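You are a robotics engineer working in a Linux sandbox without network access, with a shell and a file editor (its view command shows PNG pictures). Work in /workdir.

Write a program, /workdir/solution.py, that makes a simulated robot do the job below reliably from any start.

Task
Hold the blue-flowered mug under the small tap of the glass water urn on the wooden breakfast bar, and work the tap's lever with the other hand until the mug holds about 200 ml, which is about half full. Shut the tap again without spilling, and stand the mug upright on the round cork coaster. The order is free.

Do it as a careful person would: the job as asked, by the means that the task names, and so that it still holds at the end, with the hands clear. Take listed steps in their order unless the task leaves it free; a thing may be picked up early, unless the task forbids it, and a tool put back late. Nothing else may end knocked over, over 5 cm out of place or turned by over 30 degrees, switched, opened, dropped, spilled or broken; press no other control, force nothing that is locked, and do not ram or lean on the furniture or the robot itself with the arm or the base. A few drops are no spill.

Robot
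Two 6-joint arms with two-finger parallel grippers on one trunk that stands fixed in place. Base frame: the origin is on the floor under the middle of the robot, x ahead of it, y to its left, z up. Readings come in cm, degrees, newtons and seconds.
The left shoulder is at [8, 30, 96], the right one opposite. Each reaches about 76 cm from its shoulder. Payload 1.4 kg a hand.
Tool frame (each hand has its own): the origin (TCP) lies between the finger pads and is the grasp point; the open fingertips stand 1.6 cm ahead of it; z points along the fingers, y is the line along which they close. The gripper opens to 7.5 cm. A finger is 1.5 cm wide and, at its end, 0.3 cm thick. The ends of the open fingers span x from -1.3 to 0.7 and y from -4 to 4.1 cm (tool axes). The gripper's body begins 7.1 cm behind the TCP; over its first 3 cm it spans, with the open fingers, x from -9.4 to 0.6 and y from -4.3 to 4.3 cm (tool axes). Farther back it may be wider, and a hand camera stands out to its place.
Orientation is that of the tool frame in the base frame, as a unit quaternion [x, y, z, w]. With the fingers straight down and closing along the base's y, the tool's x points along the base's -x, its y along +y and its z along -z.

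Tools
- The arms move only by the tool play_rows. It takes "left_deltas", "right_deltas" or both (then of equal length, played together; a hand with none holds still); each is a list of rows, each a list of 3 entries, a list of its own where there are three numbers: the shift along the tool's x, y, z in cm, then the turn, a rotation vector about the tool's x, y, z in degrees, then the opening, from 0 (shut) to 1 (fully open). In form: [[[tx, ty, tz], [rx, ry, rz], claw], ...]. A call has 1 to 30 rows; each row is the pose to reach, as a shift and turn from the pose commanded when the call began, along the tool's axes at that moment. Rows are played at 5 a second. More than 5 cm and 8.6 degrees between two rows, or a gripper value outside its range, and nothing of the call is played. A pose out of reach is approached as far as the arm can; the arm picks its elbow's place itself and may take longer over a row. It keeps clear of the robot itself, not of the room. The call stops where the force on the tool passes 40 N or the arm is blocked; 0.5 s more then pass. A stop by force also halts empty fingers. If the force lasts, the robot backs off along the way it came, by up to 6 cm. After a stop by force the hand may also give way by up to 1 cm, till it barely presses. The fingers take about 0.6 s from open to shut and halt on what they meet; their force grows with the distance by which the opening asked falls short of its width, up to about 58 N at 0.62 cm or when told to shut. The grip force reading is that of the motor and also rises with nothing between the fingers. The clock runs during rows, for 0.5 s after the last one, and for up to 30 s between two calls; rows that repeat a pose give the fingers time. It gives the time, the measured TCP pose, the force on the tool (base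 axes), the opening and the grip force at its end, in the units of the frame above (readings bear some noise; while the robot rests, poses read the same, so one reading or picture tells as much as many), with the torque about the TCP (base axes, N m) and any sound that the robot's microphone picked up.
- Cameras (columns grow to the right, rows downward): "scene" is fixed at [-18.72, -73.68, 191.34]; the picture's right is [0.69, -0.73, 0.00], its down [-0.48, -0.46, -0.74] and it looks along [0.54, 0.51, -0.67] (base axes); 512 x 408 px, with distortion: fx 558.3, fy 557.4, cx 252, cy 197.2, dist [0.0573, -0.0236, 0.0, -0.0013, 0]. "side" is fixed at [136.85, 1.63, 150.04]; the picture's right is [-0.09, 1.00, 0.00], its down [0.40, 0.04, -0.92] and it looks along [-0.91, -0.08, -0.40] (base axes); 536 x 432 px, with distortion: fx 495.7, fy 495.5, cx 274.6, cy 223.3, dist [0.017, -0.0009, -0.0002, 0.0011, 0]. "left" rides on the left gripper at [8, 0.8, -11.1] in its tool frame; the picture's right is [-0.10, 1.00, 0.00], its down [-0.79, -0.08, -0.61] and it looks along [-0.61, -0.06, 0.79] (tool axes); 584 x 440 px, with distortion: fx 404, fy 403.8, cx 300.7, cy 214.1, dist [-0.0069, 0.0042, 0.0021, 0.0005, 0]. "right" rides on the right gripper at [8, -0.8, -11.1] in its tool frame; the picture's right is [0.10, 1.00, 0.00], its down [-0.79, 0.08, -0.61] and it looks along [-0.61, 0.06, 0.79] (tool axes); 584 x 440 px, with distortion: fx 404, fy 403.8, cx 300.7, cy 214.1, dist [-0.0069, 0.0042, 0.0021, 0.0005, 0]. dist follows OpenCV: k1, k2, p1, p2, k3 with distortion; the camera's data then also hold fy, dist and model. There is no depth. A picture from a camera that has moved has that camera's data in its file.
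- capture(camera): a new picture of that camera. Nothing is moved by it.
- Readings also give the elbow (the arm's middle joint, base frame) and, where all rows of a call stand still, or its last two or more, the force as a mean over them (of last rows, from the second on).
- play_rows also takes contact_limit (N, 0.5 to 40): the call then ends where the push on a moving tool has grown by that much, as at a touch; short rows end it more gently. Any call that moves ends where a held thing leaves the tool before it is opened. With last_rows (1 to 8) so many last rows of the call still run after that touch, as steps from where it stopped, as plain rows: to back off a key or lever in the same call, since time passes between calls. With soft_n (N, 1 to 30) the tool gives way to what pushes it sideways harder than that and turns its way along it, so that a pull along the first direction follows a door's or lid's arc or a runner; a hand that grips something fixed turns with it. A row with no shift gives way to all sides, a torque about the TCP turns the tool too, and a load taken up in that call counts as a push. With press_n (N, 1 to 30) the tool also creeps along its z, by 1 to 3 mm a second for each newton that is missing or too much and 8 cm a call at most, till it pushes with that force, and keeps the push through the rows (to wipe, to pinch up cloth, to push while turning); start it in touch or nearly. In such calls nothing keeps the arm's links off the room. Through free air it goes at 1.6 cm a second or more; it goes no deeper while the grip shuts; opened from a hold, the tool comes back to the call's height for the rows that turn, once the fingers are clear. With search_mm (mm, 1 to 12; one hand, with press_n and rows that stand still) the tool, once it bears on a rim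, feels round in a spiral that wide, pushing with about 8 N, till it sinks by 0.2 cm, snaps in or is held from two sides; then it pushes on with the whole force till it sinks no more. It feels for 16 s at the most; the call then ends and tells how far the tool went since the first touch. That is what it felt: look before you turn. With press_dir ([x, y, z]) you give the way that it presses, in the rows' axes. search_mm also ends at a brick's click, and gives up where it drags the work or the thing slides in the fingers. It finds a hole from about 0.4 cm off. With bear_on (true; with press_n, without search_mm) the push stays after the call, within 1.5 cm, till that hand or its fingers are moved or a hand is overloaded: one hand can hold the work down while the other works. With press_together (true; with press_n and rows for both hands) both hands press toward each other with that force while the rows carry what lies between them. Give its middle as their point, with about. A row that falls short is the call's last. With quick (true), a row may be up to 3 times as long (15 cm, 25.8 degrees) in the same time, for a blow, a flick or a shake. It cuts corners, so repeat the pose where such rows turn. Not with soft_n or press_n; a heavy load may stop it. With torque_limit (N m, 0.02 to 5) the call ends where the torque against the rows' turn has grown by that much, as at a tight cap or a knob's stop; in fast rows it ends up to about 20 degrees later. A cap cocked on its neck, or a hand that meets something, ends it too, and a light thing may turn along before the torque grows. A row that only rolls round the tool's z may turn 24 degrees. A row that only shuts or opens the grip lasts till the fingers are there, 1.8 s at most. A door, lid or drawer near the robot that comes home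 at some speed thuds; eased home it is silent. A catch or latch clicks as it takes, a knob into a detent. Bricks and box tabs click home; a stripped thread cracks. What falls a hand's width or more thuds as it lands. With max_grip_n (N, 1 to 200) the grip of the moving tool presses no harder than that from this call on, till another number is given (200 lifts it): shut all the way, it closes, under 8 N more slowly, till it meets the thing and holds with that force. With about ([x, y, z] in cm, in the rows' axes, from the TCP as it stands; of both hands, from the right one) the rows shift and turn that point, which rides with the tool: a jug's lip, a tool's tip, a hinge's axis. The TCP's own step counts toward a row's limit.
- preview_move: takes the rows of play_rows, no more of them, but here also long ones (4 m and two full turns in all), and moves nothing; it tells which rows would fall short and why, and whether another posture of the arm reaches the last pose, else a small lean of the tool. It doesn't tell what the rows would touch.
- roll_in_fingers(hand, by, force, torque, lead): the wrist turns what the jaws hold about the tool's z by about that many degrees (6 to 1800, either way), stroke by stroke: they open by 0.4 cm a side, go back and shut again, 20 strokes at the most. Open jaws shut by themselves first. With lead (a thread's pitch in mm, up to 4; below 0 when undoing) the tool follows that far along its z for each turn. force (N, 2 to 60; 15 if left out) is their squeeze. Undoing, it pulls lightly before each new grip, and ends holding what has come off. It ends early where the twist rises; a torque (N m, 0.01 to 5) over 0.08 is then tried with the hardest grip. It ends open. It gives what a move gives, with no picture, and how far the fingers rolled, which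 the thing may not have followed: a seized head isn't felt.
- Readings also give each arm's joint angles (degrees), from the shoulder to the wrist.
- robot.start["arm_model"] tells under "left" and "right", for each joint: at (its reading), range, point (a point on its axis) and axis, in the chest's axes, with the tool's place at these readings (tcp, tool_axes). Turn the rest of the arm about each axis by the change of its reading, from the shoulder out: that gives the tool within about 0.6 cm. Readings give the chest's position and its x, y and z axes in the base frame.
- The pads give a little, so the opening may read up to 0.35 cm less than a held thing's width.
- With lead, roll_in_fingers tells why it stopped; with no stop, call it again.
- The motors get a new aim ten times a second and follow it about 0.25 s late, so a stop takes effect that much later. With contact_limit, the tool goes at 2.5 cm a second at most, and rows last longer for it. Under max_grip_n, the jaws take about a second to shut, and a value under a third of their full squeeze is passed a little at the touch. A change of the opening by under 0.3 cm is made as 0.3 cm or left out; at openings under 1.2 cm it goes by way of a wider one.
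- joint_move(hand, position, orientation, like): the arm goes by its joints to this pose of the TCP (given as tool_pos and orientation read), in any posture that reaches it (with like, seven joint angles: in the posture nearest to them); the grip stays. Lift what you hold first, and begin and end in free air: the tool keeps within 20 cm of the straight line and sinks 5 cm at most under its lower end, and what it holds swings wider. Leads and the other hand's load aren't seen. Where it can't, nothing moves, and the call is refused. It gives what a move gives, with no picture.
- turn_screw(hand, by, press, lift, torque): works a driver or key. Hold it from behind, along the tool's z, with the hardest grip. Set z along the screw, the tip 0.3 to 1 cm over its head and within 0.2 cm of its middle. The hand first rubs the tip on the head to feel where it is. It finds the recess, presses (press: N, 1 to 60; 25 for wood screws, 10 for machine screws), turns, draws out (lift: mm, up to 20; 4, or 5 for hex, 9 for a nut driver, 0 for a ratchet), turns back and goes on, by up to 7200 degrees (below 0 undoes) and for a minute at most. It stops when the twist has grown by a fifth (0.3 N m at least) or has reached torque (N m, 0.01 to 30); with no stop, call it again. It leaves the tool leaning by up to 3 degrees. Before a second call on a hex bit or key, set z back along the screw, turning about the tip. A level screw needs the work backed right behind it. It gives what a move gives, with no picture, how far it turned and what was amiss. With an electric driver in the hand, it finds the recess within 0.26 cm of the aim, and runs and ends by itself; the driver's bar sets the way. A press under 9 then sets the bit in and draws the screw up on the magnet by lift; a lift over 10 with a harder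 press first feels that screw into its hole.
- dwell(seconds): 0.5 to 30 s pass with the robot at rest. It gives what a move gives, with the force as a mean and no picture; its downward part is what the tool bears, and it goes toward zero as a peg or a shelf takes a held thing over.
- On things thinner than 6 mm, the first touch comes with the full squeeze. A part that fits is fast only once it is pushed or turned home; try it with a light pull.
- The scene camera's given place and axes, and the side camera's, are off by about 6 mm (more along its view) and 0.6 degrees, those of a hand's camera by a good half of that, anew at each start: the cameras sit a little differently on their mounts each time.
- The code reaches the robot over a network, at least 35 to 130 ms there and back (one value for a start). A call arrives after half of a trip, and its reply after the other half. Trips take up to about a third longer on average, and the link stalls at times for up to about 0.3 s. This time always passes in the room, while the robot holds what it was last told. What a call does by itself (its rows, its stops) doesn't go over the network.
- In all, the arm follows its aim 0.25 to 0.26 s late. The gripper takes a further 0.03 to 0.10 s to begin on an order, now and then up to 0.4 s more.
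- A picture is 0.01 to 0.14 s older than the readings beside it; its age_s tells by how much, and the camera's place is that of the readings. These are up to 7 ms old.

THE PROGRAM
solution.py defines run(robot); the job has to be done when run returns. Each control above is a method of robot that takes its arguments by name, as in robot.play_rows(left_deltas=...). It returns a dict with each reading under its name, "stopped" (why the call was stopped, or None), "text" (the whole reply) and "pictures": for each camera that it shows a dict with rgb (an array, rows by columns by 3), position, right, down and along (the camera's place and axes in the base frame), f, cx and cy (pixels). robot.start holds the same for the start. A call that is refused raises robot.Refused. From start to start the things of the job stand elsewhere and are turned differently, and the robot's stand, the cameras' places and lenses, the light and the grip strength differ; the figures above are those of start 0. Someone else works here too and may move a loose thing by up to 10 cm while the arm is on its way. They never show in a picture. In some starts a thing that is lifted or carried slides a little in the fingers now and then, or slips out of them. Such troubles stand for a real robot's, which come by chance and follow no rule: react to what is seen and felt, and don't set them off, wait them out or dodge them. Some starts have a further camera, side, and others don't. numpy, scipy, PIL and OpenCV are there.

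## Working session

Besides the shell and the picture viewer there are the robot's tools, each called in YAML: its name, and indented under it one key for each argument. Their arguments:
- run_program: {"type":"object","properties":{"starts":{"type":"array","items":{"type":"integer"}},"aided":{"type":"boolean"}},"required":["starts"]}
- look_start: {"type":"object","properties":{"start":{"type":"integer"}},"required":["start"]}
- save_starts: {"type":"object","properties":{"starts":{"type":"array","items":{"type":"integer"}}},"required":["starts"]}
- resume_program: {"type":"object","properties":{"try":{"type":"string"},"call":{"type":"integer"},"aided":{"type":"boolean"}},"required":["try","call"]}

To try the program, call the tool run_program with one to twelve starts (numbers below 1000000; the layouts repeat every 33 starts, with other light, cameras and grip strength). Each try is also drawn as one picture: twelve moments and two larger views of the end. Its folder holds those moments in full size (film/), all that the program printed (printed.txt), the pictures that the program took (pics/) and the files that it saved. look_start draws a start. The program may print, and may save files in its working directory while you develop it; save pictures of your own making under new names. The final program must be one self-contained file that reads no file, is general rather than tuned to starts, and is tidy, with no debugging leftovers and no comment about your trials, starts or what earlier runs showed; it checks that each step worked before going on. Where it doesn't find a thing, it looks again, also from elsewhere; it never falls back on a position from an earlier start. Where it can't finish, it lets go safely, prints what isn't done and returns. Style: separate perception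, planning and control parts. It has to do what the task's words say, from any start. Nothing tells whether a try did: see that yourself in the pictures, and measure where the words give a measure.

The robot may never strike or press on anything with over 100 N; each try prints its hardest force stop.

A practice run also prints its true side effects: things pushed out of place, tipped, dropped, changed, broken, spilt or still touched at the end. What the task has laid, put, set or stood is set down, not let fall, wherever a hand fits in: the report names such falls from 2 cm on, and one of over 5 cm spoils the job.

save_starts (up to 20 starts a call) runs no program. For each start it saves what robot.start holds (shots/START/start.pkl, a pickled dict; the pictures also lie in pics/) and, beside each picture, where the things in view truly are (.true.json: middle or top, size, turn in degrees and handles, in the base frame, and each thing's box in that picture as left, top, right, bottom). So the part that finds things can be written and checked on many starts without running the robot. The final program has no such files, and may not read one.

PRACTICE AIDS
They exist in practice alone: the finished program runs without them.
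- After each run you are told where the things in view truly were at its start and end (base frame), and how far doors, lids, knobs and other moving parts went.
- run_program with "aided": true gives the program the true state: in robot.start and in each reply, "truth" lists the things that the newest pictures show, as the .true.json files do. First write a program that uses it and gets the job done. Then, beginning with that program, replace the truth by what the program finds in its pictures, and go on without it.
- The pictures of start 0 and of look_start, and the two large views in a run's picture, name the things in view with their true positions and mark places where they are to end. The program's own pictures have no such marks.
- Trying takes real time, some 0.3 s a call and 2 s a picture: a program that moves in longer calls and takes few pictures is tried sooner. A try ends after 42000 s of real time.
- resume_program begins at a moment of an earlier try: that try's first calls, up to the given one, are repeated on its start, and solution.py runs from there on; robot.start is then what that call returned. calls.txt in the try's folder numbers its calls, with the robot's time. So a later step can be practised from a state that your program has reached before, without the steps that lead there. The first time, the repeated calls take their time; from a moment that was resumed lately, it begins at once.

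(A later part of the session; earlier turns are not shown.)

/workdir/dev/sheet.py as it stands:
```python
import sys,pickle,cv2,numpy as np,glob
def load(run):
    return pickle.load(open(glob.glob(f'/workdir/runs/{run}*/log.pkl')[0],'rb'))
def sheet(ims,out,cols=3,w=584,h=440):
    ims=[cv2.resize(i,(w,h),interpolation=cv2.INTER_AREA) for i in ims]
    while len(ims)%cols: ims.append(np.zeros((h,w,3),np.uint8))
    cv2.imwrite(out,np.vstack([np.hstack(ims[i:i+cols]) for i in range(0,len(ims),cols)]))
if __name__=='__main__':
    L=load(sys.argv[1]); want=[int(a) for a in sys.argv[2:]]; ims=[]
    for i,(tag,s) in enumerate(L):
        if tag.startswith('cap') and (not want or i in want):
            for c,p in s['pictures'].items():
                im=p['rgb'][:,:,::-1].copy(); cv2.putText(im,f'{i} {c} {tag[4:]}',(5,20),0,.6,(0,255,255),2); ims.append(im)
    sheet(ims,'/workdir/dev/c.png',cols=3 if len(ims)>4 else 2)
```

```bash
cd /workdir; cat src/67_tap_control.py src/70_job.py; cat dev/log.py dev/mock.py dev/lib.py dev/mk.sh dev/o.sh
```

```text
# =====================================================================
# Control: working the tap
# =====================================================================

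TARGET, TOLERANCE = 200.0, 8.0
FIRST_POUR, BLIND_POUR = 100.0, 45.0
DEAD_ANGLE = 3.0  # no water runs below this
USUAL_FLOW = 0.26  # ml a second for each degree beyond it


class Filler:
    """Fills the held mug in a few pours, looking at the water and learning the flow between them."""

    def __init__(self, carrier):
        self.carrier, self.body, self.scene = carrier, carrier.body, carrier.scene
        self.station = plan_station(self.body.rig.arms, self.scene)
        self.hand = self.body.hands[other(self.station.grip.side)]
        self.urn = self.scene.urn  # as the lever hand's camera sees it
        self.dose = 0.0  # degrees beyond the dead angle, times seconds
        self.flow = USUAL_FLOW
        self.on_lever = False

    def inspect(self):
        """Looks at the tap and the mug together and brings the mug under the spout; returns the lever's angle and the water seen."""
        body, carrier, side = self.body, self.carrier, self.hand.side
        carrier.check_hold()
        for vantage in body.vantages(side, carry(self.scene.mug, MUG_HEIGHT * UP), 24.0, 50.0)[:5]:
            body.go(side, vantage)
            for _ in range(3):
                view = body.look(side)
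                urn, mug = fit_urn([view], self.urn), fit_mug([view], self.scene.mug, tilt=2.0, shift=1.3, height=0.7)
                if urn is None or mug is None:
                    break
                self.urn = urn
                error = carry(urn, FILL_SPOT) - mug[:3, 3]
                if np.linalg.norm(error) < 0.8:
                    return lever_angle(view, urn), water_in(view, mug)
                held = self.scene.mug
                carrier.hold_at(frame(held[:3, 3] + error, turn(2, bearing(held[:3, 0]))))
        raise Trouble("the mug is not seen under the tap")

    def take_lever(self, angle):
        hand = self.hand
        hand.opening = 3.0
        self.body.go(hand.side, drawn_back(self.station.lever(self.urn, angle), 4.5))
        urn = fit_urn([self.body.look(hand.side)], self.urn, turned=0.7, shift=0.5, height=0.4)
        self.urn = self.urn if urn is None else urn
        grasp = self.station.lever(self.urn, angle)
        hand.reach(drawn_back(grasp, 3.5), within=0.4)
        self.on_lever = True
        hand.reach(grasp, cm=0.8, within=0.3)
        if not EMPTY_GAP < hand.fingers(0.0) < WIDEST_GAP:
            raise Trouble("the fingers missed the lever")

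    def leave_lever(self):
        if self.on_lever:
            self.hand.fingers(3.0)
            self.hand.follow(between(self.hand.goal, drawn_back(self.hand.goal, 5.0), 1.0, 4.0))
            self.on_lever = False

    def heading(self):
        """The hand's heading, counted from the shut lever's."""
        return wrap(bearing(self.hand.pose[:3, 2]) - bearing(-self.urn[:3, 0]))

    def swing(self, start, end, rows):
        self.hand.follow([self.station.lever(self.urn, angle) for angle in np.linspace(start, end, rows + 1)[1:]])

    def shut(self, stop, lag):
        """Turns the lever back and presses it lightly on its stop, which is at the given heading."""
        for extra in (1.5, 3.0, 4.5, 6.0):
            try:
                now = self.heading()
                self.swing(now, stop - lag - extra, int((now - stop) / 7) + 2)
            except Trouble:
                continue
            if self.heading() < stop + 0.7:
                return

    def pour(self, volume):
        """Opens the tap for as long as the volume takes, while the holding arm takes up the weight."""
        body, carrier, holder = self.body, self.carrier, self.carrier.hand
        self.take_lever(0.0)
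        stop = self.heading()
        angle = asked = float(np.clip(DEAD_ANGLE + volume / self.flow / 2.5, 10.0, self.station.angle))
        rows, opened = int(asked / 7) + 2, body.clock
        try:
            self.swing(0.0, asked, rows)
            opened, angle = body.clock, self.heading() - stop
            flow = self.flow * max(angle - DEAD_ANGLE, 0.4 * asked)
            while (left := volume / flow - (body.clock - opened) - rows * ROW - CALL_END) > CALL_END and holder.gap > EMPTY_GAP:
                count = int(np.clip(round((left - CALL_END) / ROW), 1, 20))
                poured = flow * (body.clock - opened + count * ROW + CALL_END + rows * ROW / 2)
                holder.follow([holder.goal] * count, carrier.weight + WATER_WEIGHT * poured)
        finally:
            self.shut(stop, float(np.clip(asked - angle, 0.0, 3.0)))
            dose = max(angle - DEAD_ANGLE, 0.0) * (body.clock - opened)
            self.dose += dose
            carrier.water += self.flow * dose
        self.leave_lever()

    def fill(self):
        carrier = self.carrier
        self.body.rest(self.hand.side)
        carrier.bring(self.station.mug(self.scene.urn), self.station.grip)
        for _ in range(10):
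            angle, water = self.inspect()
            if angle > DEAD_ANGLE + 1:
                self.take_lever(angle)
                self.shut(self.heading() - angle, 1.0)
                self.leave_lever()
                continue
            seen = water is not None and 0.4 < water / max(carrier.water, 1.0) < 2.5
            if seen:
                carrier.water, self.flow = water, water / self.dose
            if carrier.water > TARGET - TOLERANCE:
                self.body.rest(self.hand.side)
                return
            missing = TARGET - carrier.water
            self.pour(missing if seen else min(missing, BLIND_POUR if self.dose else FIRST_POUR))
        raise Trouble("the mug does not fill")


# =====================================================================
# The job
# =====================================================================

def run(robot):
    body = Body(robot)
    todo = ["fill the mug", "stand it on the coaster"]
    try:
        survey(body)
        carrier = Carrier(body)
        filler = Filler(carrier)
        steps = [filler.fill, carrier.stand_on_coaster]
        for _ in range(8):
            try:
                while todo:
                    steps[-len(todo)]()
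                    todo.pop(0)
                break
            except Trouble as trouble:
                print(f"Trying again, as {trouble}.")
                filler.leave_lever()
                carrier.recover()
        for side in SIDES:
            body.rest(side)
    except (Trouble, robot.Refused) as trouble:
        print(f"Giving up, as {trouble}.")
    if todo:
        print("Not done: " + "; ".join(todo) + ".")
    else:
        print(f"The mug stands on the coaster with about {carrier.water:.0f} ml of water.")


import pickle, time, traceback
np.set_printoptions(precision=2, suppress=True, linewidth=200, legacy="1.25")
_OUT = open("out.txt", "w"); _R = []
def note(*a):
    _OUT.write(" ".join(str(x) for x in a) + "\n"); _OUT.flush()
class Rec:
    def __init__(self, robot):
        self._r = robot; self.start = robot.start; self.Refused = robot.Refused; self.log = [("start", robot.start)]; self.clock = 0; self.marks = []
        self.truth = {t["name"]: t for t in robot.start.get("truth") or []}; self.fresh = set()
    def __getattr__(self, name):
        def call(**kw):
            s = dict(getattr(self._r, name)(**kw)); s["_kw"] = kw
            self.log.append(("cap:" if name == "capture" else name, s)); self.clock = s.get("clock", self.clock)
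            self.fresh = {t["name"] for t in s.get("truth") or []}
            self.truth.update({t["name"]: t for t in s.get("truth") or []})
            if s.get("stopped"): note("STOP", len(self.log) - 1, s["stopped"])
            snd = [f"{k}: {v}" for k, v in s.items() if "sound" in k or "hear" in k or "out of reach" in k]
            if snd: note("SOUND", len(self.log) - 1, snd)
            return s
        return call
def _truths():
    r = _R[0]; out = ""
    if "floral mug" in r.fresh:
        t = r.truth["floral mug"]; out += f" TRUE mug {np.array(t['centre']) - 2.0 * level(t['yaw']) - (0, 0, 5)} yaw {t['yaw']} tilt {t.get('tilt')}"
    if "water filter urn tap" in r.fresh: out += f" lever {r.truth['water filter urn tap']['now']}"
    return out
def _wrap(cls, name, after=None):
    f = getattr(cls, name)
    def g(self, *a, **k):
        r = _R[0]
        if not after: note(f"#{len(r.log) - 1} [{r.clock:.1f}] {name}", *[x for x in a if isinstance(x, (str, float, Grip))])
        out = f(self, *a, **k)
        if after: note(f"  #{len(r.log) - 1} [{r.clock:.1f}] {name}", after(self, out, *a, **k))
        return out
    setattr(cls, name, g)
def _pm(m): return f"{m[:3, 3]} yaw {bearing(m[:3, 0]):.0f} tilt {np.degrees(np.arccos(min(1, m[2, 2]))):.1f}"
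for _n in ("pick_up", "carry_along", "set_down", "stand_on_coaster", "recover"): _wrap(Carrier, _n)
for _n in ("inspect", "take_lever", "pour", "shut"): _wrap(Filler, _n)
def _look(b, v, name):
    r = _R[0]; r.marks.append((len(r.log) - 1, name, v.pose.copy(), None if b.scene is None else (b.scene.mug.copy(), b.scene.coaster.copy(), b.scene.urn.copy()), {s: h.balls for s, h in b.hands.items()}))
    return name + (_truths() if b.scene else "")
_wrap(Body, "look", _look)
_wrap(Carrier, "sight", lambda c, o, *a, **k: _pm(c.scene.mug))
_wrap(Carrier, "check_hold", lambda c, o: _pm(c.scene.mug) + f" floor {c.floor:.2f} in hand {(c.grip.tool() @ c.in_hand)[:3, 3]} {rotvec((c.grip.tool() @ c.in_hand)[:3, :3])}")
_wrap(Carrier, "coaster_from", lambda c, o, v: f"{o} mug {c.scene.mug[:3, 3]} TRUE {_R[0].truth.get('cork coaster', {}).get('centre')}")
_wrap(Hand, "reach", lambda h, o, goal, **k: f"{h.side} err {h.pose[:3, 3] - goal[:3, 3]} {apart(h.pose, goal)[1]:.1f} trim {h.trim}")
_wrap(Hand, "fingers", lambda h, o, x: f"{h.side} {x} gap {o} F {h.body.reading[h.side + '_contact_force']} off {h.pose[:3, 3] - h.goal[:3, 3]}")
_wrap(Filler, "swing", lambda f, o, a, b, n: f"{a:.1f} -> {b:.1f} got {f.heading():.1f} T {f.body.reading[f.hand.side + '_ft_torque']} F {f.body.reading[f.hand.side + '_contact_force']}")
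_wrap(Filler, "inspect", lambda f, o: f"{o} expected {f.carrier.water:.0f} dose {f.dose:.0f} urn {_pm(f.urn)}")
_wrap(Rig, "calibrate", lambda r, o, *a: f"{o} {[r.arms[s].offsets for s in SIDES]}")
_B = []
_wrap(Body, "__init__", lambda b, o, r: _B.append(b))
_print = print
def print(*a): note("PRINT", *a); _print(*a)
_run = run
def run(robot):
    r = Rec(robot); _R[:] = [r]
    try:
        _run(r)
    except Exception:
        note(traceback.format_exc()); raise
    finally:
        b = _B[0]
        note("END", r.clock, len(r.log), sum(t == "cap:" for t, _ in r.log))
        pickle.dump(r.log, open("log.pkl", "wb"))
        pickle.dump(dict(off={s: b.rig.arms[s].offsets for s in SIDES}, mounts=b.rig.mounts, marks=r.marks, bar=b.scene and b.scene.bar.pose), open("rig.pkl", "wb"))
exec(open('/workdir/dev/lib.py').read())
import traceback
S=pickle.load(open('/workdir/dev/scenes.pkl','rb'))
Arm.friction=lambda s,q: np.zeros(6); Arm.STIFFNESS=np.full(6,1e9)
class Mock:
    class Refused(Exception): pass
    def __init__(s,k,slip=None,move=None):
        name,bp,u,c,m=S[k]; s.start=pickle.load(open(f'/workdir/shots/{k}/start.pkl','rb')); m=m.copy(); m[2,3]=u[2,3]; c=c.copy(); c[2]=u[2,3]+.7
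        s.w=Scene(Bar(bp),u,c,m); s.rig=Rig(s.start); s.T={x:read_pose(s.start,x) for x in SIDES}; s.gap={x:7.5 for x in SIDES}
        s.clock=0; s.held=None; s.lever=None; s.angle=0; s.water=0; s.n=0; s.pics=0; s.worst={}; s.grips=[]; s.slip=slip; s.move=move; s.carried=0
    def reading(s,why=None):
        r=dict(clock=s.clock,stopped=why)
        for x in SIDES: r[x+'_tool_pos']=s.T[x][:3,3]; r[x+'_orientation']=Rotation.from_matrix(s.T[x][:3,:3]).as_quat(); r[x+'_finger_gap']=s.gap[x]
        return r
    def tick(s,dt): s.clock+=dt; s.water+=0.3*max(0,s.angle-3)*dt
    def low(s,key,v):
        if v<s.worst.get(key,(99,))[0]: s.worst[key]=(round(float(v),1),s.n)
    def play_rows(s,**kw):
        s.n+=1; T0=dict(s.T); rows={k.split('_')[0]:v for k,v in kw.items()}
        for i in range(len(next(iter(rows.values())))):
            for x,r in rows.items():
                T=T0[x]@nudge(np.r_[r[i][1],r[i][0]]); f,a=apart(T,s.T[x]); assert f<=5 and a<=8.6 and len(r)<=30; s.T[x]=T; g=r[i][2]*7.5
                if g==0 and s.gap[x]>1:
                    p=carry(inverse(s.w.mug),T[:3,3]); q=carry(inverse(s.w.urn),T[:3,3]); s.gap[x]=0
                    if np.linalg.norm(p-(6.3,0,6.8))<1 or (abs(np.hypot(*p[:2])-3.8)<.6 and 8<p[2]<10.2): s.held=(x,inverse(T)@s.w.mug); s.gap[x]=.7; s.grips.append(x[0]+('H' if p[2]<8 else 'R'))
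                    elif np.linalg.norm(q-(3.3,0,18.4))<1.5: s.lever=x; s.gap[x]=.78
                elif g>0:
                    s.gap[x]=g
                    if s.held and s.held[0]==x: s.held=None; s.drop()
                    if s.lever==x: s.lever=None
                if s.held and s.held[0]==x:
                    s.w.mug=T@s.held[1]; s.carried+=1; s.low('inset',s.w.bar.inset(s.w.mug[:3,3])); s.low('mug-urn',s.w.from_furniture(s.w.mug[:3,3]+9*UP)-4.2)
                    if s.carried==s.slip: s.held=None; s.gap[x]=0; s.drop(); return s.reading('the held thing left the tool')
                if s.lever==x: s.angle=max(0,wrap(bearing(T[:3,2])-bearing(-s.w.urn[:3,0])))
                if s.move is not None and s.surveyed and np.linalg.norm(T[:3,3]-s.w.mug[:3,3]-5*UP)<14: s.w.mug=shifted(s.w.mug,s.move); s.move=None
            B={x:s.rig.arms[x].balls(s.rig.arms[x].joints(s.T[x]),s.gap[x]) for x in SIDES}
            for x in rows:
                c,r=B[x]; s.low('furn',(s.w.from_furniture(c)-r).min()); s.low('arms',(from_balls(*B[other(x)])(c)-r).min()); s.low('slack',s.rig.arms[x].slack(s.rig.arms[x].joints(s.T[x])))
                s.low('tap',(s.w.from_tap(c)-r)[6 if np.linalg.norm(carry(inverse(s.w.urn),s.T[x][:3,3])-(3.3,0,18.4))<6 else 0:].min())
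                s.low('mug',(s.w.from_mug(c)-r)[6 if np.linalg.norm(s.T[x][:3,3]-s.w.mug[:3,3]-8*UP)<10 else 0:].min())
            s.tick(.2)
        s.tick(.6); return s.reading()
    def drop(s):
        m=s.w.mug; s.w.mug=frame((*m[:2,3],s.w.urn[2,3]+.7*(np.linalg.norm((m[:3,3]-s.w.coaster)[:2])<5)),turn(2,bearing(m[:3,0])))
    def capture(s,camera):
        s.pics+=1; p=dict(s.start['pictures'][camera]); p['rgb']=p['rgb'][:16,:16]
        if camera in SIDES:
            C=s.T[camera]@s.rig.seats[camera]; p.update(position=C[:3,3],right=C[:3,0],down=C[:3,1],along=C[:3,2])
        return dict(pictures={camera:p})
def survey(body):
    raise_hands(body); tour(body,FIRST_TOUR); w=M.w; body.scene=Scene(w.bar,w.urn,w.coaster.copy(),w.mug.copy()); M.surveyed=True
def fit_mug(v,pose,**k): return M.w.mug.copy() if apart(pose,M.w.mug)[0]<3 else None
with_handle=lambda v,pose,trust=0: M.w.mug.copy()
find_mug=lambda v,bar: M.w.mug.copy()
fit_urn=lambda v,pose,**k: M.w.urn
lever_angle=lambda v,u: M.angle
water_in=lambda v,p: M.water if M.water>35 else None
fit_coaster=lambda v,p,s=0: M.w.coaster.copy()
args=[a for a in sys.argv[1:] if a[0]!='-']; VERBOSE[0]='-v' in sys.argv; rng=np.random.default_rng(len(sys.argv))
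for k in [int(a) for a in args] or sorted(S):
    M=Mock(k); M.surveyed=False; t0=time.time()
    if '-s' in sys.argv: M.slip=int(rng.integers(10,170))
    if '-m' in sys.argv:
        while True:
            d=rng.uniform(6,10)*level(rng.uniform(0,360)); p=M.w.mug[:3,3]+d
            if M.w.bar.inset(p)>4 and M.w.from_furniture(p+20*UP)>8: M.move=d; break
    try: run(M)
    except Exception: traceback.print_exc()
    print(k,f'{M.clock:.0f}s calls {M.n} pics {M.pics} water {M.water:.0f} off {np.linalg.norm((M.w.mug[:3,3]-M.w.coaster)[:2]):.1f}',' '.join(M.grips),{a:(b if b[0]<1 else b[0]) for a,b in M.worst.items()},f'{time.time()-t0:.0f}')
import glob,sys,pickle,json,time
sys.path.insert(0,'/workdir/dev')
for f in sorted(glob.glob('/workdir/src/*.py')): exec(compile(open(f).read(),f,'exec'))
VERBOSE=[False]
def note(*a):
    if VERBOSE[0]: print(*a)
from sheet import load,sheet
np.set_printoptions(precision=2,suppress=True,linewidth=170)
def tool_of(s,side): return frame(s[side+'_tool_pos'],Rotation.from_quat(s[side+'_orientation']).as_matrix())
def last(L,i): return next(s for _,s in L[i::-1] if 'clock' in s and 'left_tool_pos' in s)
def truth(L,i=None): return {t['name']:t for _,s in L[:None if i is None else i+1] for t in s.get('truth') or []}
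def views_of(L,idx,rig):
    V=[]
    for i in idx:
        s=L[i][1]
        for c,p in s['pictures'].items():
            if i==0 and c in SIDES: continue
            v=rig.view(c,p,last(L,i).get(c+'_finger_gap')); v.i=i; V.append(v)
    return V
def circ(c, r, z, n=90):
    a = np.linspace(0, 2 * np.pi, n); return np.c_[c[0] + r * np.cos(a), c[1] + r * np.sin(a), np.full(n, z)]
def draw(im, v, X, col, k=1, off=(0, 0), dots=0):
    uv = (v.project(X) - off + .5) * k - .5
    if dots:
        for u in uv.reshape(-1,2): cv2.circle(im, tuple(np.round(u * 16).astype(int)), int(16*dots), col, -1, cv2.LINE_AA, 4)
    else: cv2.polylines(im, [np.round(uv * 16).astype(np.int32)], False, col, 1, cv2.LINE_AA, 4)
def mug_axis(t): return np.array(t['centre']) - 2.0 * level(t['yaw'])
import os
def calibrated(name, upto=23, redo=False):
    L=load(name); rig=Rig(L[0][1]); f=f'/workdir/dev/cache/{name}.pkl'; os.makedirs('/workdir/dev/cache',exist_ok=True)
    idx=[i for i in range(min(upto,len(L))) if L[i][1]['pictures']]
    if redo or not os.path.exists(f):
        V=views_of(L,idx,rig); pairs=pickle.load(open(f,'rb'))[2] if os.path.exists(f) else matched_sights(V); rig.n=rig.calibrate(V,pairs)
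        pickle.dump(({s:rig.arms[s].offsets for s in SIDES},rig.mounts,pairs),open(f,'wb'))
    off,rig.mounts,rig.pairs=pickle.load(open(f,'rb'))
    for s in SIDES: rig.arms[s].offsets=off[s]
    return L,rig,views_of(L,idx,rig)
def runs(pat): return [os.path.basename(r) for r in sorted(glob.glob('/workdir/runs/'+pat))]
def truth_urn(T):
    if 'water filter urn tap' in T:
        t=T['water filter urn tap']; p=np.array(t['pivot']); d=bearing(np.array(t['handles'][0])-p)-t['now']; d=round(d/45)*45
    elif 'water filter urn' in T:
        t=T['water filter urn']; d=t['yaw']-90; p=np.array(t['centre'])+10*level(d)
    else: return None
    return frame((p[0],p[1],95),turn(2,float(d)))
def job_views(name, cams=SIDES):
    """(view, mug, coaster, urn as the program thought before the look, truth) for each look after the survey"""
    L=load(name); st=pickle.load(open(f'/workdir/runs/{name}/rig.pkl','rb')); rig=Rig(L[0][1]); rig.mounts=st['mounts']; out=[]
    for s in SIDES: rig.arms[s].offsets=st['off'][s]
    for i,cam,pose,sc,balls in st['marks']:
        if sc is None or cam not in cams: continue
        v=View(cam,L[i][1]['pictures'][cam]); v.i=i; v.pose=pose; v.run=name
        if cam in SIDES:
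            v.gap=last(L,i)[cam+'_finger_gap']; v.tool=pose@inverse(rig.camera(cam))
            for part in gripper_hulls(v.gap): v.cover(carry(v.tool,part),0.0,12)
        for s in SIDES:
            if s!=cam: v.cover_balls(*balls[s])
        hide_behind_urn(v,sc[2]); out.append((v,*sc,truth(L,i)))
    return out
def true_mug(T):
    t=T['floral mug']; return frame(mug_axis(t)-(0,0,5),turn(2,float(t['yaw'])))
def overlay(v,M,text=''):
    im=v.rgb[:,:,::-1].copy()
    if M is not None:
        e=mug_outline(M,v); ok=v.locate(e.points)[1]; draw(im,v,e.points[ok],(0,255,0),dots=1.5); draw(im,v,e.points[~ok],(0,0,255),dots=1)
    cv2.putText(im,f'{v.run[-2:]}:{v.i} {text}',(5,430),0,.7,(0,255,255),2); return im
#!/bin/bash
cd /workdir; cat src/*.py dev/log.py "$@" > solution.py; python3 -m py_compile solution.py
#!/bin/bash
# dev/o.sh run [from [count]] : compact log
grep -v "look scene\|look side\|^left_\|^right_\|^chest\|look left$\|look right$\|fit_mug \['s\|__init__" /workdir/runs/$1*/out.txt | sed 's/  */ /g' | cut -c1-200 | tail -n +${2:-1} | head -${3:-400}
```

```bash
cd /workdir; ls runs | tail -30; dev/o.sh 014_start67 | grep -n "inspect" | head; dev/o.sh 014_start67 | sed -n '/inspect/,$p' | head -150
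```

```text
006_start47
006_start49
006_start50
006_start51
006_start52
006_start56
006_start60
006_start62
006_start63
006_start64
007_start36
008_start3
009_start3
010_start3
011_start3
012_start3
013_start3
014_start66
014_start67
014_start68
014_start69
015_start66
016_start66
017_start66
018_start66
019_start66
020_start66
021_start66
022_start66
023_start68
112:#100 [154.8] inspect
128: #108 [163.6] inspect (0.0, None) expected 0 dose 0 urn [62.27 1.32 95.48] yaw -180 tilt 0.0
140:#121 [191.4] inspect
153: #127 [199.4] inspect (0.0, 111.22700875855782) expected 98 dose 376 urn [62.33 1.19 95.46] yaw 180 tilt 0.0
165:#138 [223.8] inspect
174: #141 [229.7] inspect (0.0, 203.41328685473053) expected 197 dose 666 urn [62.33 1.24 95.52] yaw 180 tilt 0.0
#100 [154.8] inspect
 #101 [154.8] look left TRUE mug [60.32 0.27 96.9 ] yaw 105.0 tilt 3 lever 0.0
 fit_mug ['left'] [ 0.06 -1.02 0.04 0.02 -0.02] 0.45 67 0.99 39.0
 #101 [154.8] check_hold [59.44 1.15 96.83] yaw 106 tilt 0.9 floor 95.33 in hand [ 0.3 -0.01 -0.28] [ 0.27 -0.72 -0. ]
 #103 [159.9] look right TRUE mug [60.32 0.27 96.9 ] yaw 105.0 tilt 3 lever 0.0
 fit_urn ['right'] [ 1.03 0.39 -0.61 -0.11] 0.36 76
 fit_mug ['right'] [-1.41 -3.01 -0.63 -0.68 0.7 ] 0.89 88 1.0 48.0
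 #105 [161.3] look right TRUE mug [60.32 0.27 96.9 ] yaw 105.0 tilt 3 lever 0.0
 fit_urn ['right'] [-0.41 -0.13 -0.22 0.48] 0.66 86
 fit_mug ['right'] [-1.64 -2.21 -0.62 -0.58 0.74] 0.83 85 1.0 48.0
 #107 [163.6] reach left err [-0.02 0.06 0.23] 0.6 trim [-0.04 -0.31 -0.39 0.13 -0.34 0.22]
 #108 [163.6] look right TRUE mug [59.62 0.67 96.5 ] yaw 105.0 tilt 2 lever 0.0
 fit_urn ['right'] [0.37 0.19 0.02 0.14] 0.7 86
 fit_mug ['right'] [-1.86 -2.79 -0.71 -0.49 0.73] 0.89 80 1.0 47.0
 lever 0.0 1.14
 water [] lowest [1.75]
 #108 [163.6] inspect (0.0, None) expected 0 dose 0 urn [62.27 1.32 95.48] yaw -180 tilt 0.0
#108 [163.6] pour 100.0
#108 [163.6] take_lever 0.0
 #110 [169.6] look right TRUE mug [59.62 0.67 96.5 ] yaw 105.0 tilt 2 lever 0.0
 fit_urn ['right'] [ 0.16 -0.25 -0.11 -0.36] 0.58 79
 #111 [170.8] reach right err [ 0.07 -0.28 -0.26] 0.5 trim [0. 0. 0. 0. 0. 0.]
 #113 [173.5] reach right err [0.03 0.08 0.05] 0.2 trim [ 0.17 0.18 -0.94 0.82 0. 0. ]
 #114 [174.7] fingers right 0.0 gap 0.78 F [-1.5, -0.8, -0.5] off [0.05 0.04 0.09]
 #115 [176.7] swing 0.0 -> 35.0 got 34.3 T [0.29, -0.51, -0.24] F [-9.9, -5.0, -5.2]
#118 [186.9] shut -0.05889077194566994 0.6376593591002688
 #119 [188.7] swing 34.5 -> -2.2 got -1.6 T [0.13, -0.19, 0.43] F [-6.7, -7.4, -5.0]
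 #120 [189.9] fingers right 3.0 gap 2.98 F [0.9, 0.3, 1.3] off [-0.03 0.28 0.25]
#121 [191.4] inspect
 #122 [191.4] look left TRUE mug [59.62 0.67 97.2 ] yaw 105.0 tilt 3 lever -0.0
 fit_mug ['left'] [-0.08 0.07 -0.13 -0.03 0.01] 0.45 67 0.97 40.0
 #122 [191.4] check_hold [58.92 1.6 97.11] yaw 105 tilt 1.0 floor 95.33 in hand [ 0.17 -0.04 -0.27] [ 0.18 -0.65 -0.01]
 #124 [197.4] look right TRUE mug [59.62 0.77 97.2 ] yaw 105.0 tilt 3 lever -0.0
 fit_urn ['right'] [-1.04 0.06 0.23 0.2 ] 0.7 84
 fit_mug ['right'] [-1.73 -2.87 -0.85 -0.55 0.71] 0.91 79 1.0 48.0
 #126 [199.4] reach left err [-0.06 0. -0.34] 0.3 trim [-0.04 0.43 -0.62 0.56 -0.34 0.4 ]
 #127 [199.4] look right TRUE mug [59.52 0.77 96. ] yaw 105.0 tilt 3 lever -0.0
 fit_urn ['right'] [0.01 0.12 0.11 0.13] 0.7 83
 fit_mug ['right'] [-1.57 -2.56 -0.88 -0.5 0.82] 0.87 79 1.0 47.0
 lever 0.0 1.22
 water [(4.2, 0.13)] lowest [1.75]
 #127 [199.4] inspect (0.0, 111.22700875855782) expected 98 dose 376 urn [62.33 1.19 95.46] yaw 180 tilt 0.0
#127 [199.4] pour 88.77299124144218
#127 [199.4] take_lever 0.0
 #129 [205.4] look right TRUE mug [59.52 0.77 96. ] yaw 105.0 tilt 3 lever -0.0
 fit_urn ['right'] [ 0.19 -0.13 -0.18 -0.35] 0.61 82
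 #130 [206.7] reach right err [ 0.14 -0.16 -0.28] 0.5 trim [0. 0. 0. 0. 0. 0.]
 #131 [208.4] reach right err [ 0.21 -0.09 -0.14] 0.3 trim [0. 0. 0. 0. 0. 0.]
 #132 [209.6] fingers right 0.0 gap 0.78 F [-5.3, -5.0, -0.1] off [ 0.21 -0.01 -0.14]
 #133 [211.6] swing 0.0 -> 35.0 got 34.6 T [0.01, -0.09, -0.31] F [-7.6, -1.8, -1.3]
#135 [219.1] shut 0.051088265421640244 0.50023552643637
 #136 [220.8] swing 34.6 -> -1.9 got -0.8 T [0.1, -0.03, 0.41] F [-2.7, -4.6, -0.4]
 #137 [222.0] fingers right 3.0 gap 2.98 F [-4.3, -4.7, -1.3] off [-0.08 0.14 -0.16]
#138 [223.8] inspect
 #139 [223.8] look left TRUE mug [59.68 0.86 96.1 ] yaw 104.0 tilt 3 lever -0.0
 fit_mug ['left'] [-0.12 0.52 -0.11 -0.03 -0.02] 0.37 67 0.97 40.0
 #139 [223.8] check_hold [58.95 1.65 95.87] yaw 105 tilt 0.3 floor 95.33 in hand [ 0.02 -0.08 -0.29] [ 0.06 -0.13 -0.01]
 #141 [229.7] look right TRUE mug [59.68 0.86 96. ] yaw 104.0 tilt 3 lever -0.0
 fit_urn ['right'] [-0.03 0.13 0.11 0.41] 0.66 83
 fit_mug ['right'] [-1.8 -3.26 -0.77 -0.55 0.86] 0.89 77 1.0 48.0
 lever 0.0 1.16
 water [(2.15, 0.08), (6.65, 0.21)] lowest [1.75]
 #141 [229.7] inspect (0.0, 203.41328685473053) expected 197 dose 666 urn [62.33 1.24 95.52] yaw 180 tilt 0.0
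#142 [234.9] stand_on_coaster
 legs 70 [('l', 65, 0, 180, [51.0, 14.0], 120)]
#142 [234.9] carry_along
 #144 [240.0] look left TRUE mug [51.27 12.75 97.4 ] yaw 119.0 tilt 3 lever -0.0
 fit_mug ['left'] [0.12 0.82 0.15 0.04 0.05] 0.49 66 0.99 40.0
 #144 [240.0] check_hold [50.28 13.6 97.21] yaw 120 tilt 0.9 floor 95.33 in hand [ 0.09 -0.03 -0.24] [ 0.18 0.68 -0. ]
 #145 [241.1] reach left err [-0.13 -0.14 -0.09] 0.8 trim [-0.04 0.43 -0.62 0.56 -0.34 0.4 ]
 #146 [241.1] look left TRUE mug [51.37 12.75 97.8 ] yaw 119.0 tilt 4 lever -0.0
 fit_mug ['left'] [-0.41 1.25 0.24 0.03 0.08] 0.53 67 0.99 40.0
 #146 [241.1] check_hold [50.23 13.58 97.58] yaw 120 tilt 0.8 floor 95.33 in hand [ 0.22 -0.04 -0.16] [-0.22 1.93 -0. ]
 fit_coaster ['left'] [-0.12 -0.06 0. ] 0.23 4
 #146 [241.1] coaster_from None mug [50.23 13.58 97.58] TRUE [51.1, 13.4, 95.3]
 #150 [245.6] look right TRUE mug [51.37 12.75 97.8 ] yaw 119.0 tilt 4 lever -0.0
 find_coaster 0.62
 fit_coaster ['right', 'scene', 'side'] [ 0.22 -0.05 -0.02] 0.36 91
PRINT Trying again, as the hands have no way to bring the mug there.
#153 [249.9] recover
#153 [249.9] set_down
 #156 [256.7] fingers left 4.4 gap 4.44 F [0.7, -0.6, 0.2] off [ 0.28 -0.37 0.77]
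 #160 [267.7] look left TRUE mug [51.77 12.85 95.7 ] yaw 119.0 tilt 0 lever -0.0
 #163 [276.9] look right TRUE mug [51.77 12.85 95.7 ] yaw 119.0 tilt 0 lever -0.0
 find_mug 4.74
 fit_mug 4 [-0.01 -0.01 -0.14 -0.21 0.69] 0.39 340 1.0 192.0
 fit_mug ['left'] [ 0. -0. -0.7 -0.04 0.31] 0.73 88 1.0 48.0
 fit_mug ['right'] [ 0. -0. 0.22 0.26 0.66] 0.74 78 1.0 48.0
 handle 118.0 0.82 -0.39
#166 [281.1] stand_on_coaster
PRINT Trying again, as the hands have no way to bring the mug there.
#166 [281.1] recover
 #168 [287.0] look left TRUE mug [51.77 12.85 95.7 ] yaw 119.0 tilt 0 lever -0.0
 #171 [296.9] look right TRUE mug [51.77 12.85 95.7 ] yaw 119.0 tilt 0 lever -0.0
 find_mug 4.77
 fit_mug 4 [-0. -0. 0.09 -0.29 0.76] 0.43 346 1.0 192.0
 fit_mug ['left'] [ 0.01 -0. -0.9 0.02 0.21] 0.7 88 1.0 48.0
 fit_mug ['right'] [0. 0. 0.09 0.19 0.51] 0.7 83 1.0 48.0
 handle 118.0 0.81 -0.38
#174 [302.0] stand_on_coaster
PRINT Trying again, as the hands have no way to bring the mug there.
#174 [302.0] recover
 #176 [307.9] look left TRUE mug [51.77 12.85 95.7 ] yaw 119.0 tilt 0 lever -0.0
 #179 [317.9] look right TRUE mug [51.77 12.85 95.7 ] yaw 119.0 tilt 0 lever -0.0
 find_mug 4.69
 fit_mug 4 [ 0. -0. 0.11 -0.29 0.79] 0.41 347 1.0 192.0
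 fit_mug ['left'] [ 0.01 -0. -0.92 -0. 0.18] 0.68 88 1.0 48.0
 fit_mug ['right'] [0. 0. 0.09 0.22 0.53] 0.7 83 1.0 48.0
 handle 118.0 0.81 -0.37
#182 [323.0] stand_on_coaster
PRINT Trying again, as the hands have no way to bring the mug there.
#182 [323.0] recover
 #184 [328.8] look left TRUE mug [51.77 12.85 95.7 ] yaw 119.0 tilt 0 lever -0.0
 #187 [338.7] look right TRUE mug [51.77 12.85 95.7 ] yaw 119.0 tilt 0 lever -0.0
 find_mug 4.73
 fit_mug 4 [-0. -0.01 0.06 -0.31 0.76] 0.42 347 1.0 192.0
 fit_mug ['left'] [ 0. -0. -0.87 -0.01 0.2 ] 0.69 88 1.0 48.0
 fit_mug ['right'] [0. 0. 0.11 0.26 0.56] 0.73 84 1.0 48.0
 handle 118.0 0.79 -0.37
#190 [343.8] stand_on_coaster
PRINT Trying again, as the hands have no way to bring the mug there.
#190 [343.8] recover
 #192 [349.7] look left TRUE mug [51.77 12.85 95.7 ] yaw 119.0 tilt 0 lever -0.0
 #195 [359.6] look right TRUE mug [51.77 12.85 95.7 ] yaw 119.0 tilt 0 lever -0.0
 find_mug 4.72
 fit_mug 4 [-0. -0. 0.07 -0.31 0.75] 0.41 347 1.0 192.0
 fit_mug ['left'] [ 0. -0. -0.89 -0. 0.17] 0.68 88 1.0 48.0
 fit_mug ['right'] [0. 0. 0.1 0.25 0.54] 0.67 84 1.0 48.0
 handle 118.0 0.81 -0.37
#198 [364.7] stand_on_coaster
PRINT Trying again, as the hands have no way to bring the mug there.
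#198 [364.7] recover
 #200 [370.4] look left TRUE mug [51.77 12.85 95.7 ] yaw 119.0 tilt 0 lever -0.0
 #203 [380.4] look right TRUE mug [51.77 12.85 95.7 ] yaw 119.0 tilt 0 lever -0.0
 find_mug 4.77
 fit_mug 4 [-0. -0. 0.09 -0.32 0.77] 0.41 347 1.0 192.0
 fit_mug ['left'] [ 0.01 -0. -0.91 0. 0.2 ] 0.72 88 1.0 48.0
 fit_mug ['right'] [0. 0. 0.09 0.25 0.54] 0.67 84 1.0 48.0
 handle 118.0 0.8 -0.39
PRINT Not done: stand it on the coaster.
END 385.5 207 89
```

```bash
cd /workdir/dev; cat mkres.py; echo ----; cat e12.py; echo ----; cat raw.py; ls /workdir/runs/014_start67; cat /workdir/runs/014_start67/printed.txt | head -20
```

```text
"""mkres.py run call script.py : builds solution.py that resumes with rig and scene of that run; script defines go(robot, body)"""
import sys,pickle,base64,glob,zlib,numpy as np,subprocess
sys.path.insert(0,'/workdir/dev')
from sheet import load
run,call,script=sys.argv[1],int(sys.argv[2]),sys.argv[3]
L=load(run); st=pickle.load(open(glob.glob(f'/workdir/runs/{run}*/rig.pkl')[0],'rb'))
s0={k:v for k,v in L[0][1].items() if k not in('text','truth')}
s0['pictures']={c:{**p,'rgb':np.zeros((8,8,3),np.uint8)} for c,p in s0['pictures'].items()}
later=[m for m in st['marks'] if m[0]>call and m[3] is not None]; earlier=[m for m in st['marks'] if m[0]<=call and m[3] is not None]
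sc=(later[0] if later and later[0][0]<call+12 or not earlier else earlier[-1])[3]
reading={k:v for k,v in next(s for _,s in L[call::-1] if 'left_tool_pos' in s).items() if k not in ('pictures','text','truth','_kw')}
blob=base64.b64encode(zlib.compress(pickle.dumps((s0,st['off'],st['mounts'],st['bar'],sc,reading)))).decode()
open('/workdir/dev/res.py','w').write(f'''

def _run(robot):
    import base64, zlib
    s0, off, mounts, bar, sc, reading = pickle.loads(zlib.decompress(base64.b64decode("{blob}")))
    robot.start = s0
    body = Body(robot); body.reading = reading; body.rig.mounts = mounts
    for s in SIDES:
        body.rig.arms[s].offsets = off[s]; h = body.hands[s]; h.start_anew(); h.opening = 0.0 if reading[s + "_grasp_force"] > 10 else min(h.gap, FULL_GAP)
    body.scene = Scene(Bar(bar), sc[2], sc[1], sc[0])
    go(robot, body)
''')
subprocess.run(['/workdir/dev/mk.sh','dev/res.py','dev/'+script])
----

def go(robot, body):
    Z, A, LAT, FORCE = PARAMS
    grip = Grip("right", 50, -1, 180.0); hand = body.hands["right"]
    def say(k):
        s = body.reading; t = robot.truth["floral mug"]
        note(k, s.get("clock"), s.get("right_tool_pos"), s.get("right_finger_gap"), s.get("right_grasp_force"), t["centre"], t["yaw"], t["tilt"])
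    hand.follow(between(hand.goal, shifted(hand.goal, 5 * UP), 1.0, 4))
    for n in range(3):
        robot.capture(camera="right"); t = robot.truth["floral mug"]
        if t["tilt"] > 5: break
        mug = frame(np.array(t["centre"]) - 2.0 * level(t["yaw"]) - (0, 0, 5) + (0.33, 0.53, 0.08), turn(2, t["yaw"] + 0.0))
        grasp = mug @ frame(axes=turn(2, grip.heading)) @ frame((A, LAT * grip.flank, Z), turn(0, -5.0 * grip.flank) @ hand_axes(0, grip.pitch))
        hand.reach(shifted(grasp, 5 * UP)); hand.reach(grasp, cm=0.7); say("at")
        hand.fingers(0.0); say("shut")
        hand.centre = carry(inverse(grasp) @ mug, (0.3, 0, 4.5))
        try:
            hand.follow(between(hand.goal, shifted(hand.goal, LIFT * UP), 0.3, 4), weight=MUG_WEIGHT); say("lift")
            top = hand.goal
            for k in range(6):
                hand.follow(between(hand.goal, shifted(top, (-1.0 * (3 - abs(k - 2)), 2.0 * (3 - abs(k - 2)), 0)), 1.0, 4)); say(k)
            hand.follow(between(hand.goal, grasp, 0.4, 4)); hand.follow([grasp] * 6, weight=0.0); say("down")
        except Trouble as t:
            note(t); say("stop")
        hand.fingers(OPENING); say("open")
        hand.follow(between(hand.goal, shifted(grasp, 5 * UP), 1.0, 4)); say("away")
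----
import sys; sys.path.insert(0,'/workdir/dev')
from sheet import load
import numpy as np
np.set_printoptions(precision=2,suppress=True,linewidth=200,legacy="1.25")
L=load(sys.argv[1]); side=sys.argv[2]
for i in range(int(sys.argv[3]),min(len(L),int(sys.argv[4])+1)):
    t,s=L[i]; kw=s.get('_kw',{})
    m=[x for x in s.get('truth') or [] if x['name']=='floral mug']
    ms=f"MUG {m[0]['centre']} yaw {m[0]['yaw']} tilt {m[0]['tilt']} foot {m[0]['foot_top_z']}" if m else ''
    if t.startswith('cap'): print(i,'cap',kw.get('camera'),ms); continue
    d=kw.get(side+'_deltas')
    print(i,t,s.get('clock'),'rows',len(d) if d else None,'pos',s[side+'_tool_pos'],'gap',s[side+'_finger_gap'],'gf',s[side+'_grasp_force'],'F',s[side+'_contact_force'],(s['stopped'] or '')[:60],[k for k in s if 'sound' in k or 'hear' in k],ms)
calls.txt
film
film.png
log.pkl
out.txt
pics
printed.txt
rig.pkl
solution.py
Trying again, as the mug is not where it was.
Trying again, as the mug is not where it was.
Trying again, as the hands have no way to bring the mug there.
Trying again, as the hands have no way to bring the mug there.
Trying again, as the hands have no way to bring the mug there.
Trying again, as the hands have no way to bring the mug there.
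Trying again, as the hands have no way to bring the mug there.
Trying again, as the hands have no way to bring the mug there.
Not done: stand it on the coaster.
```

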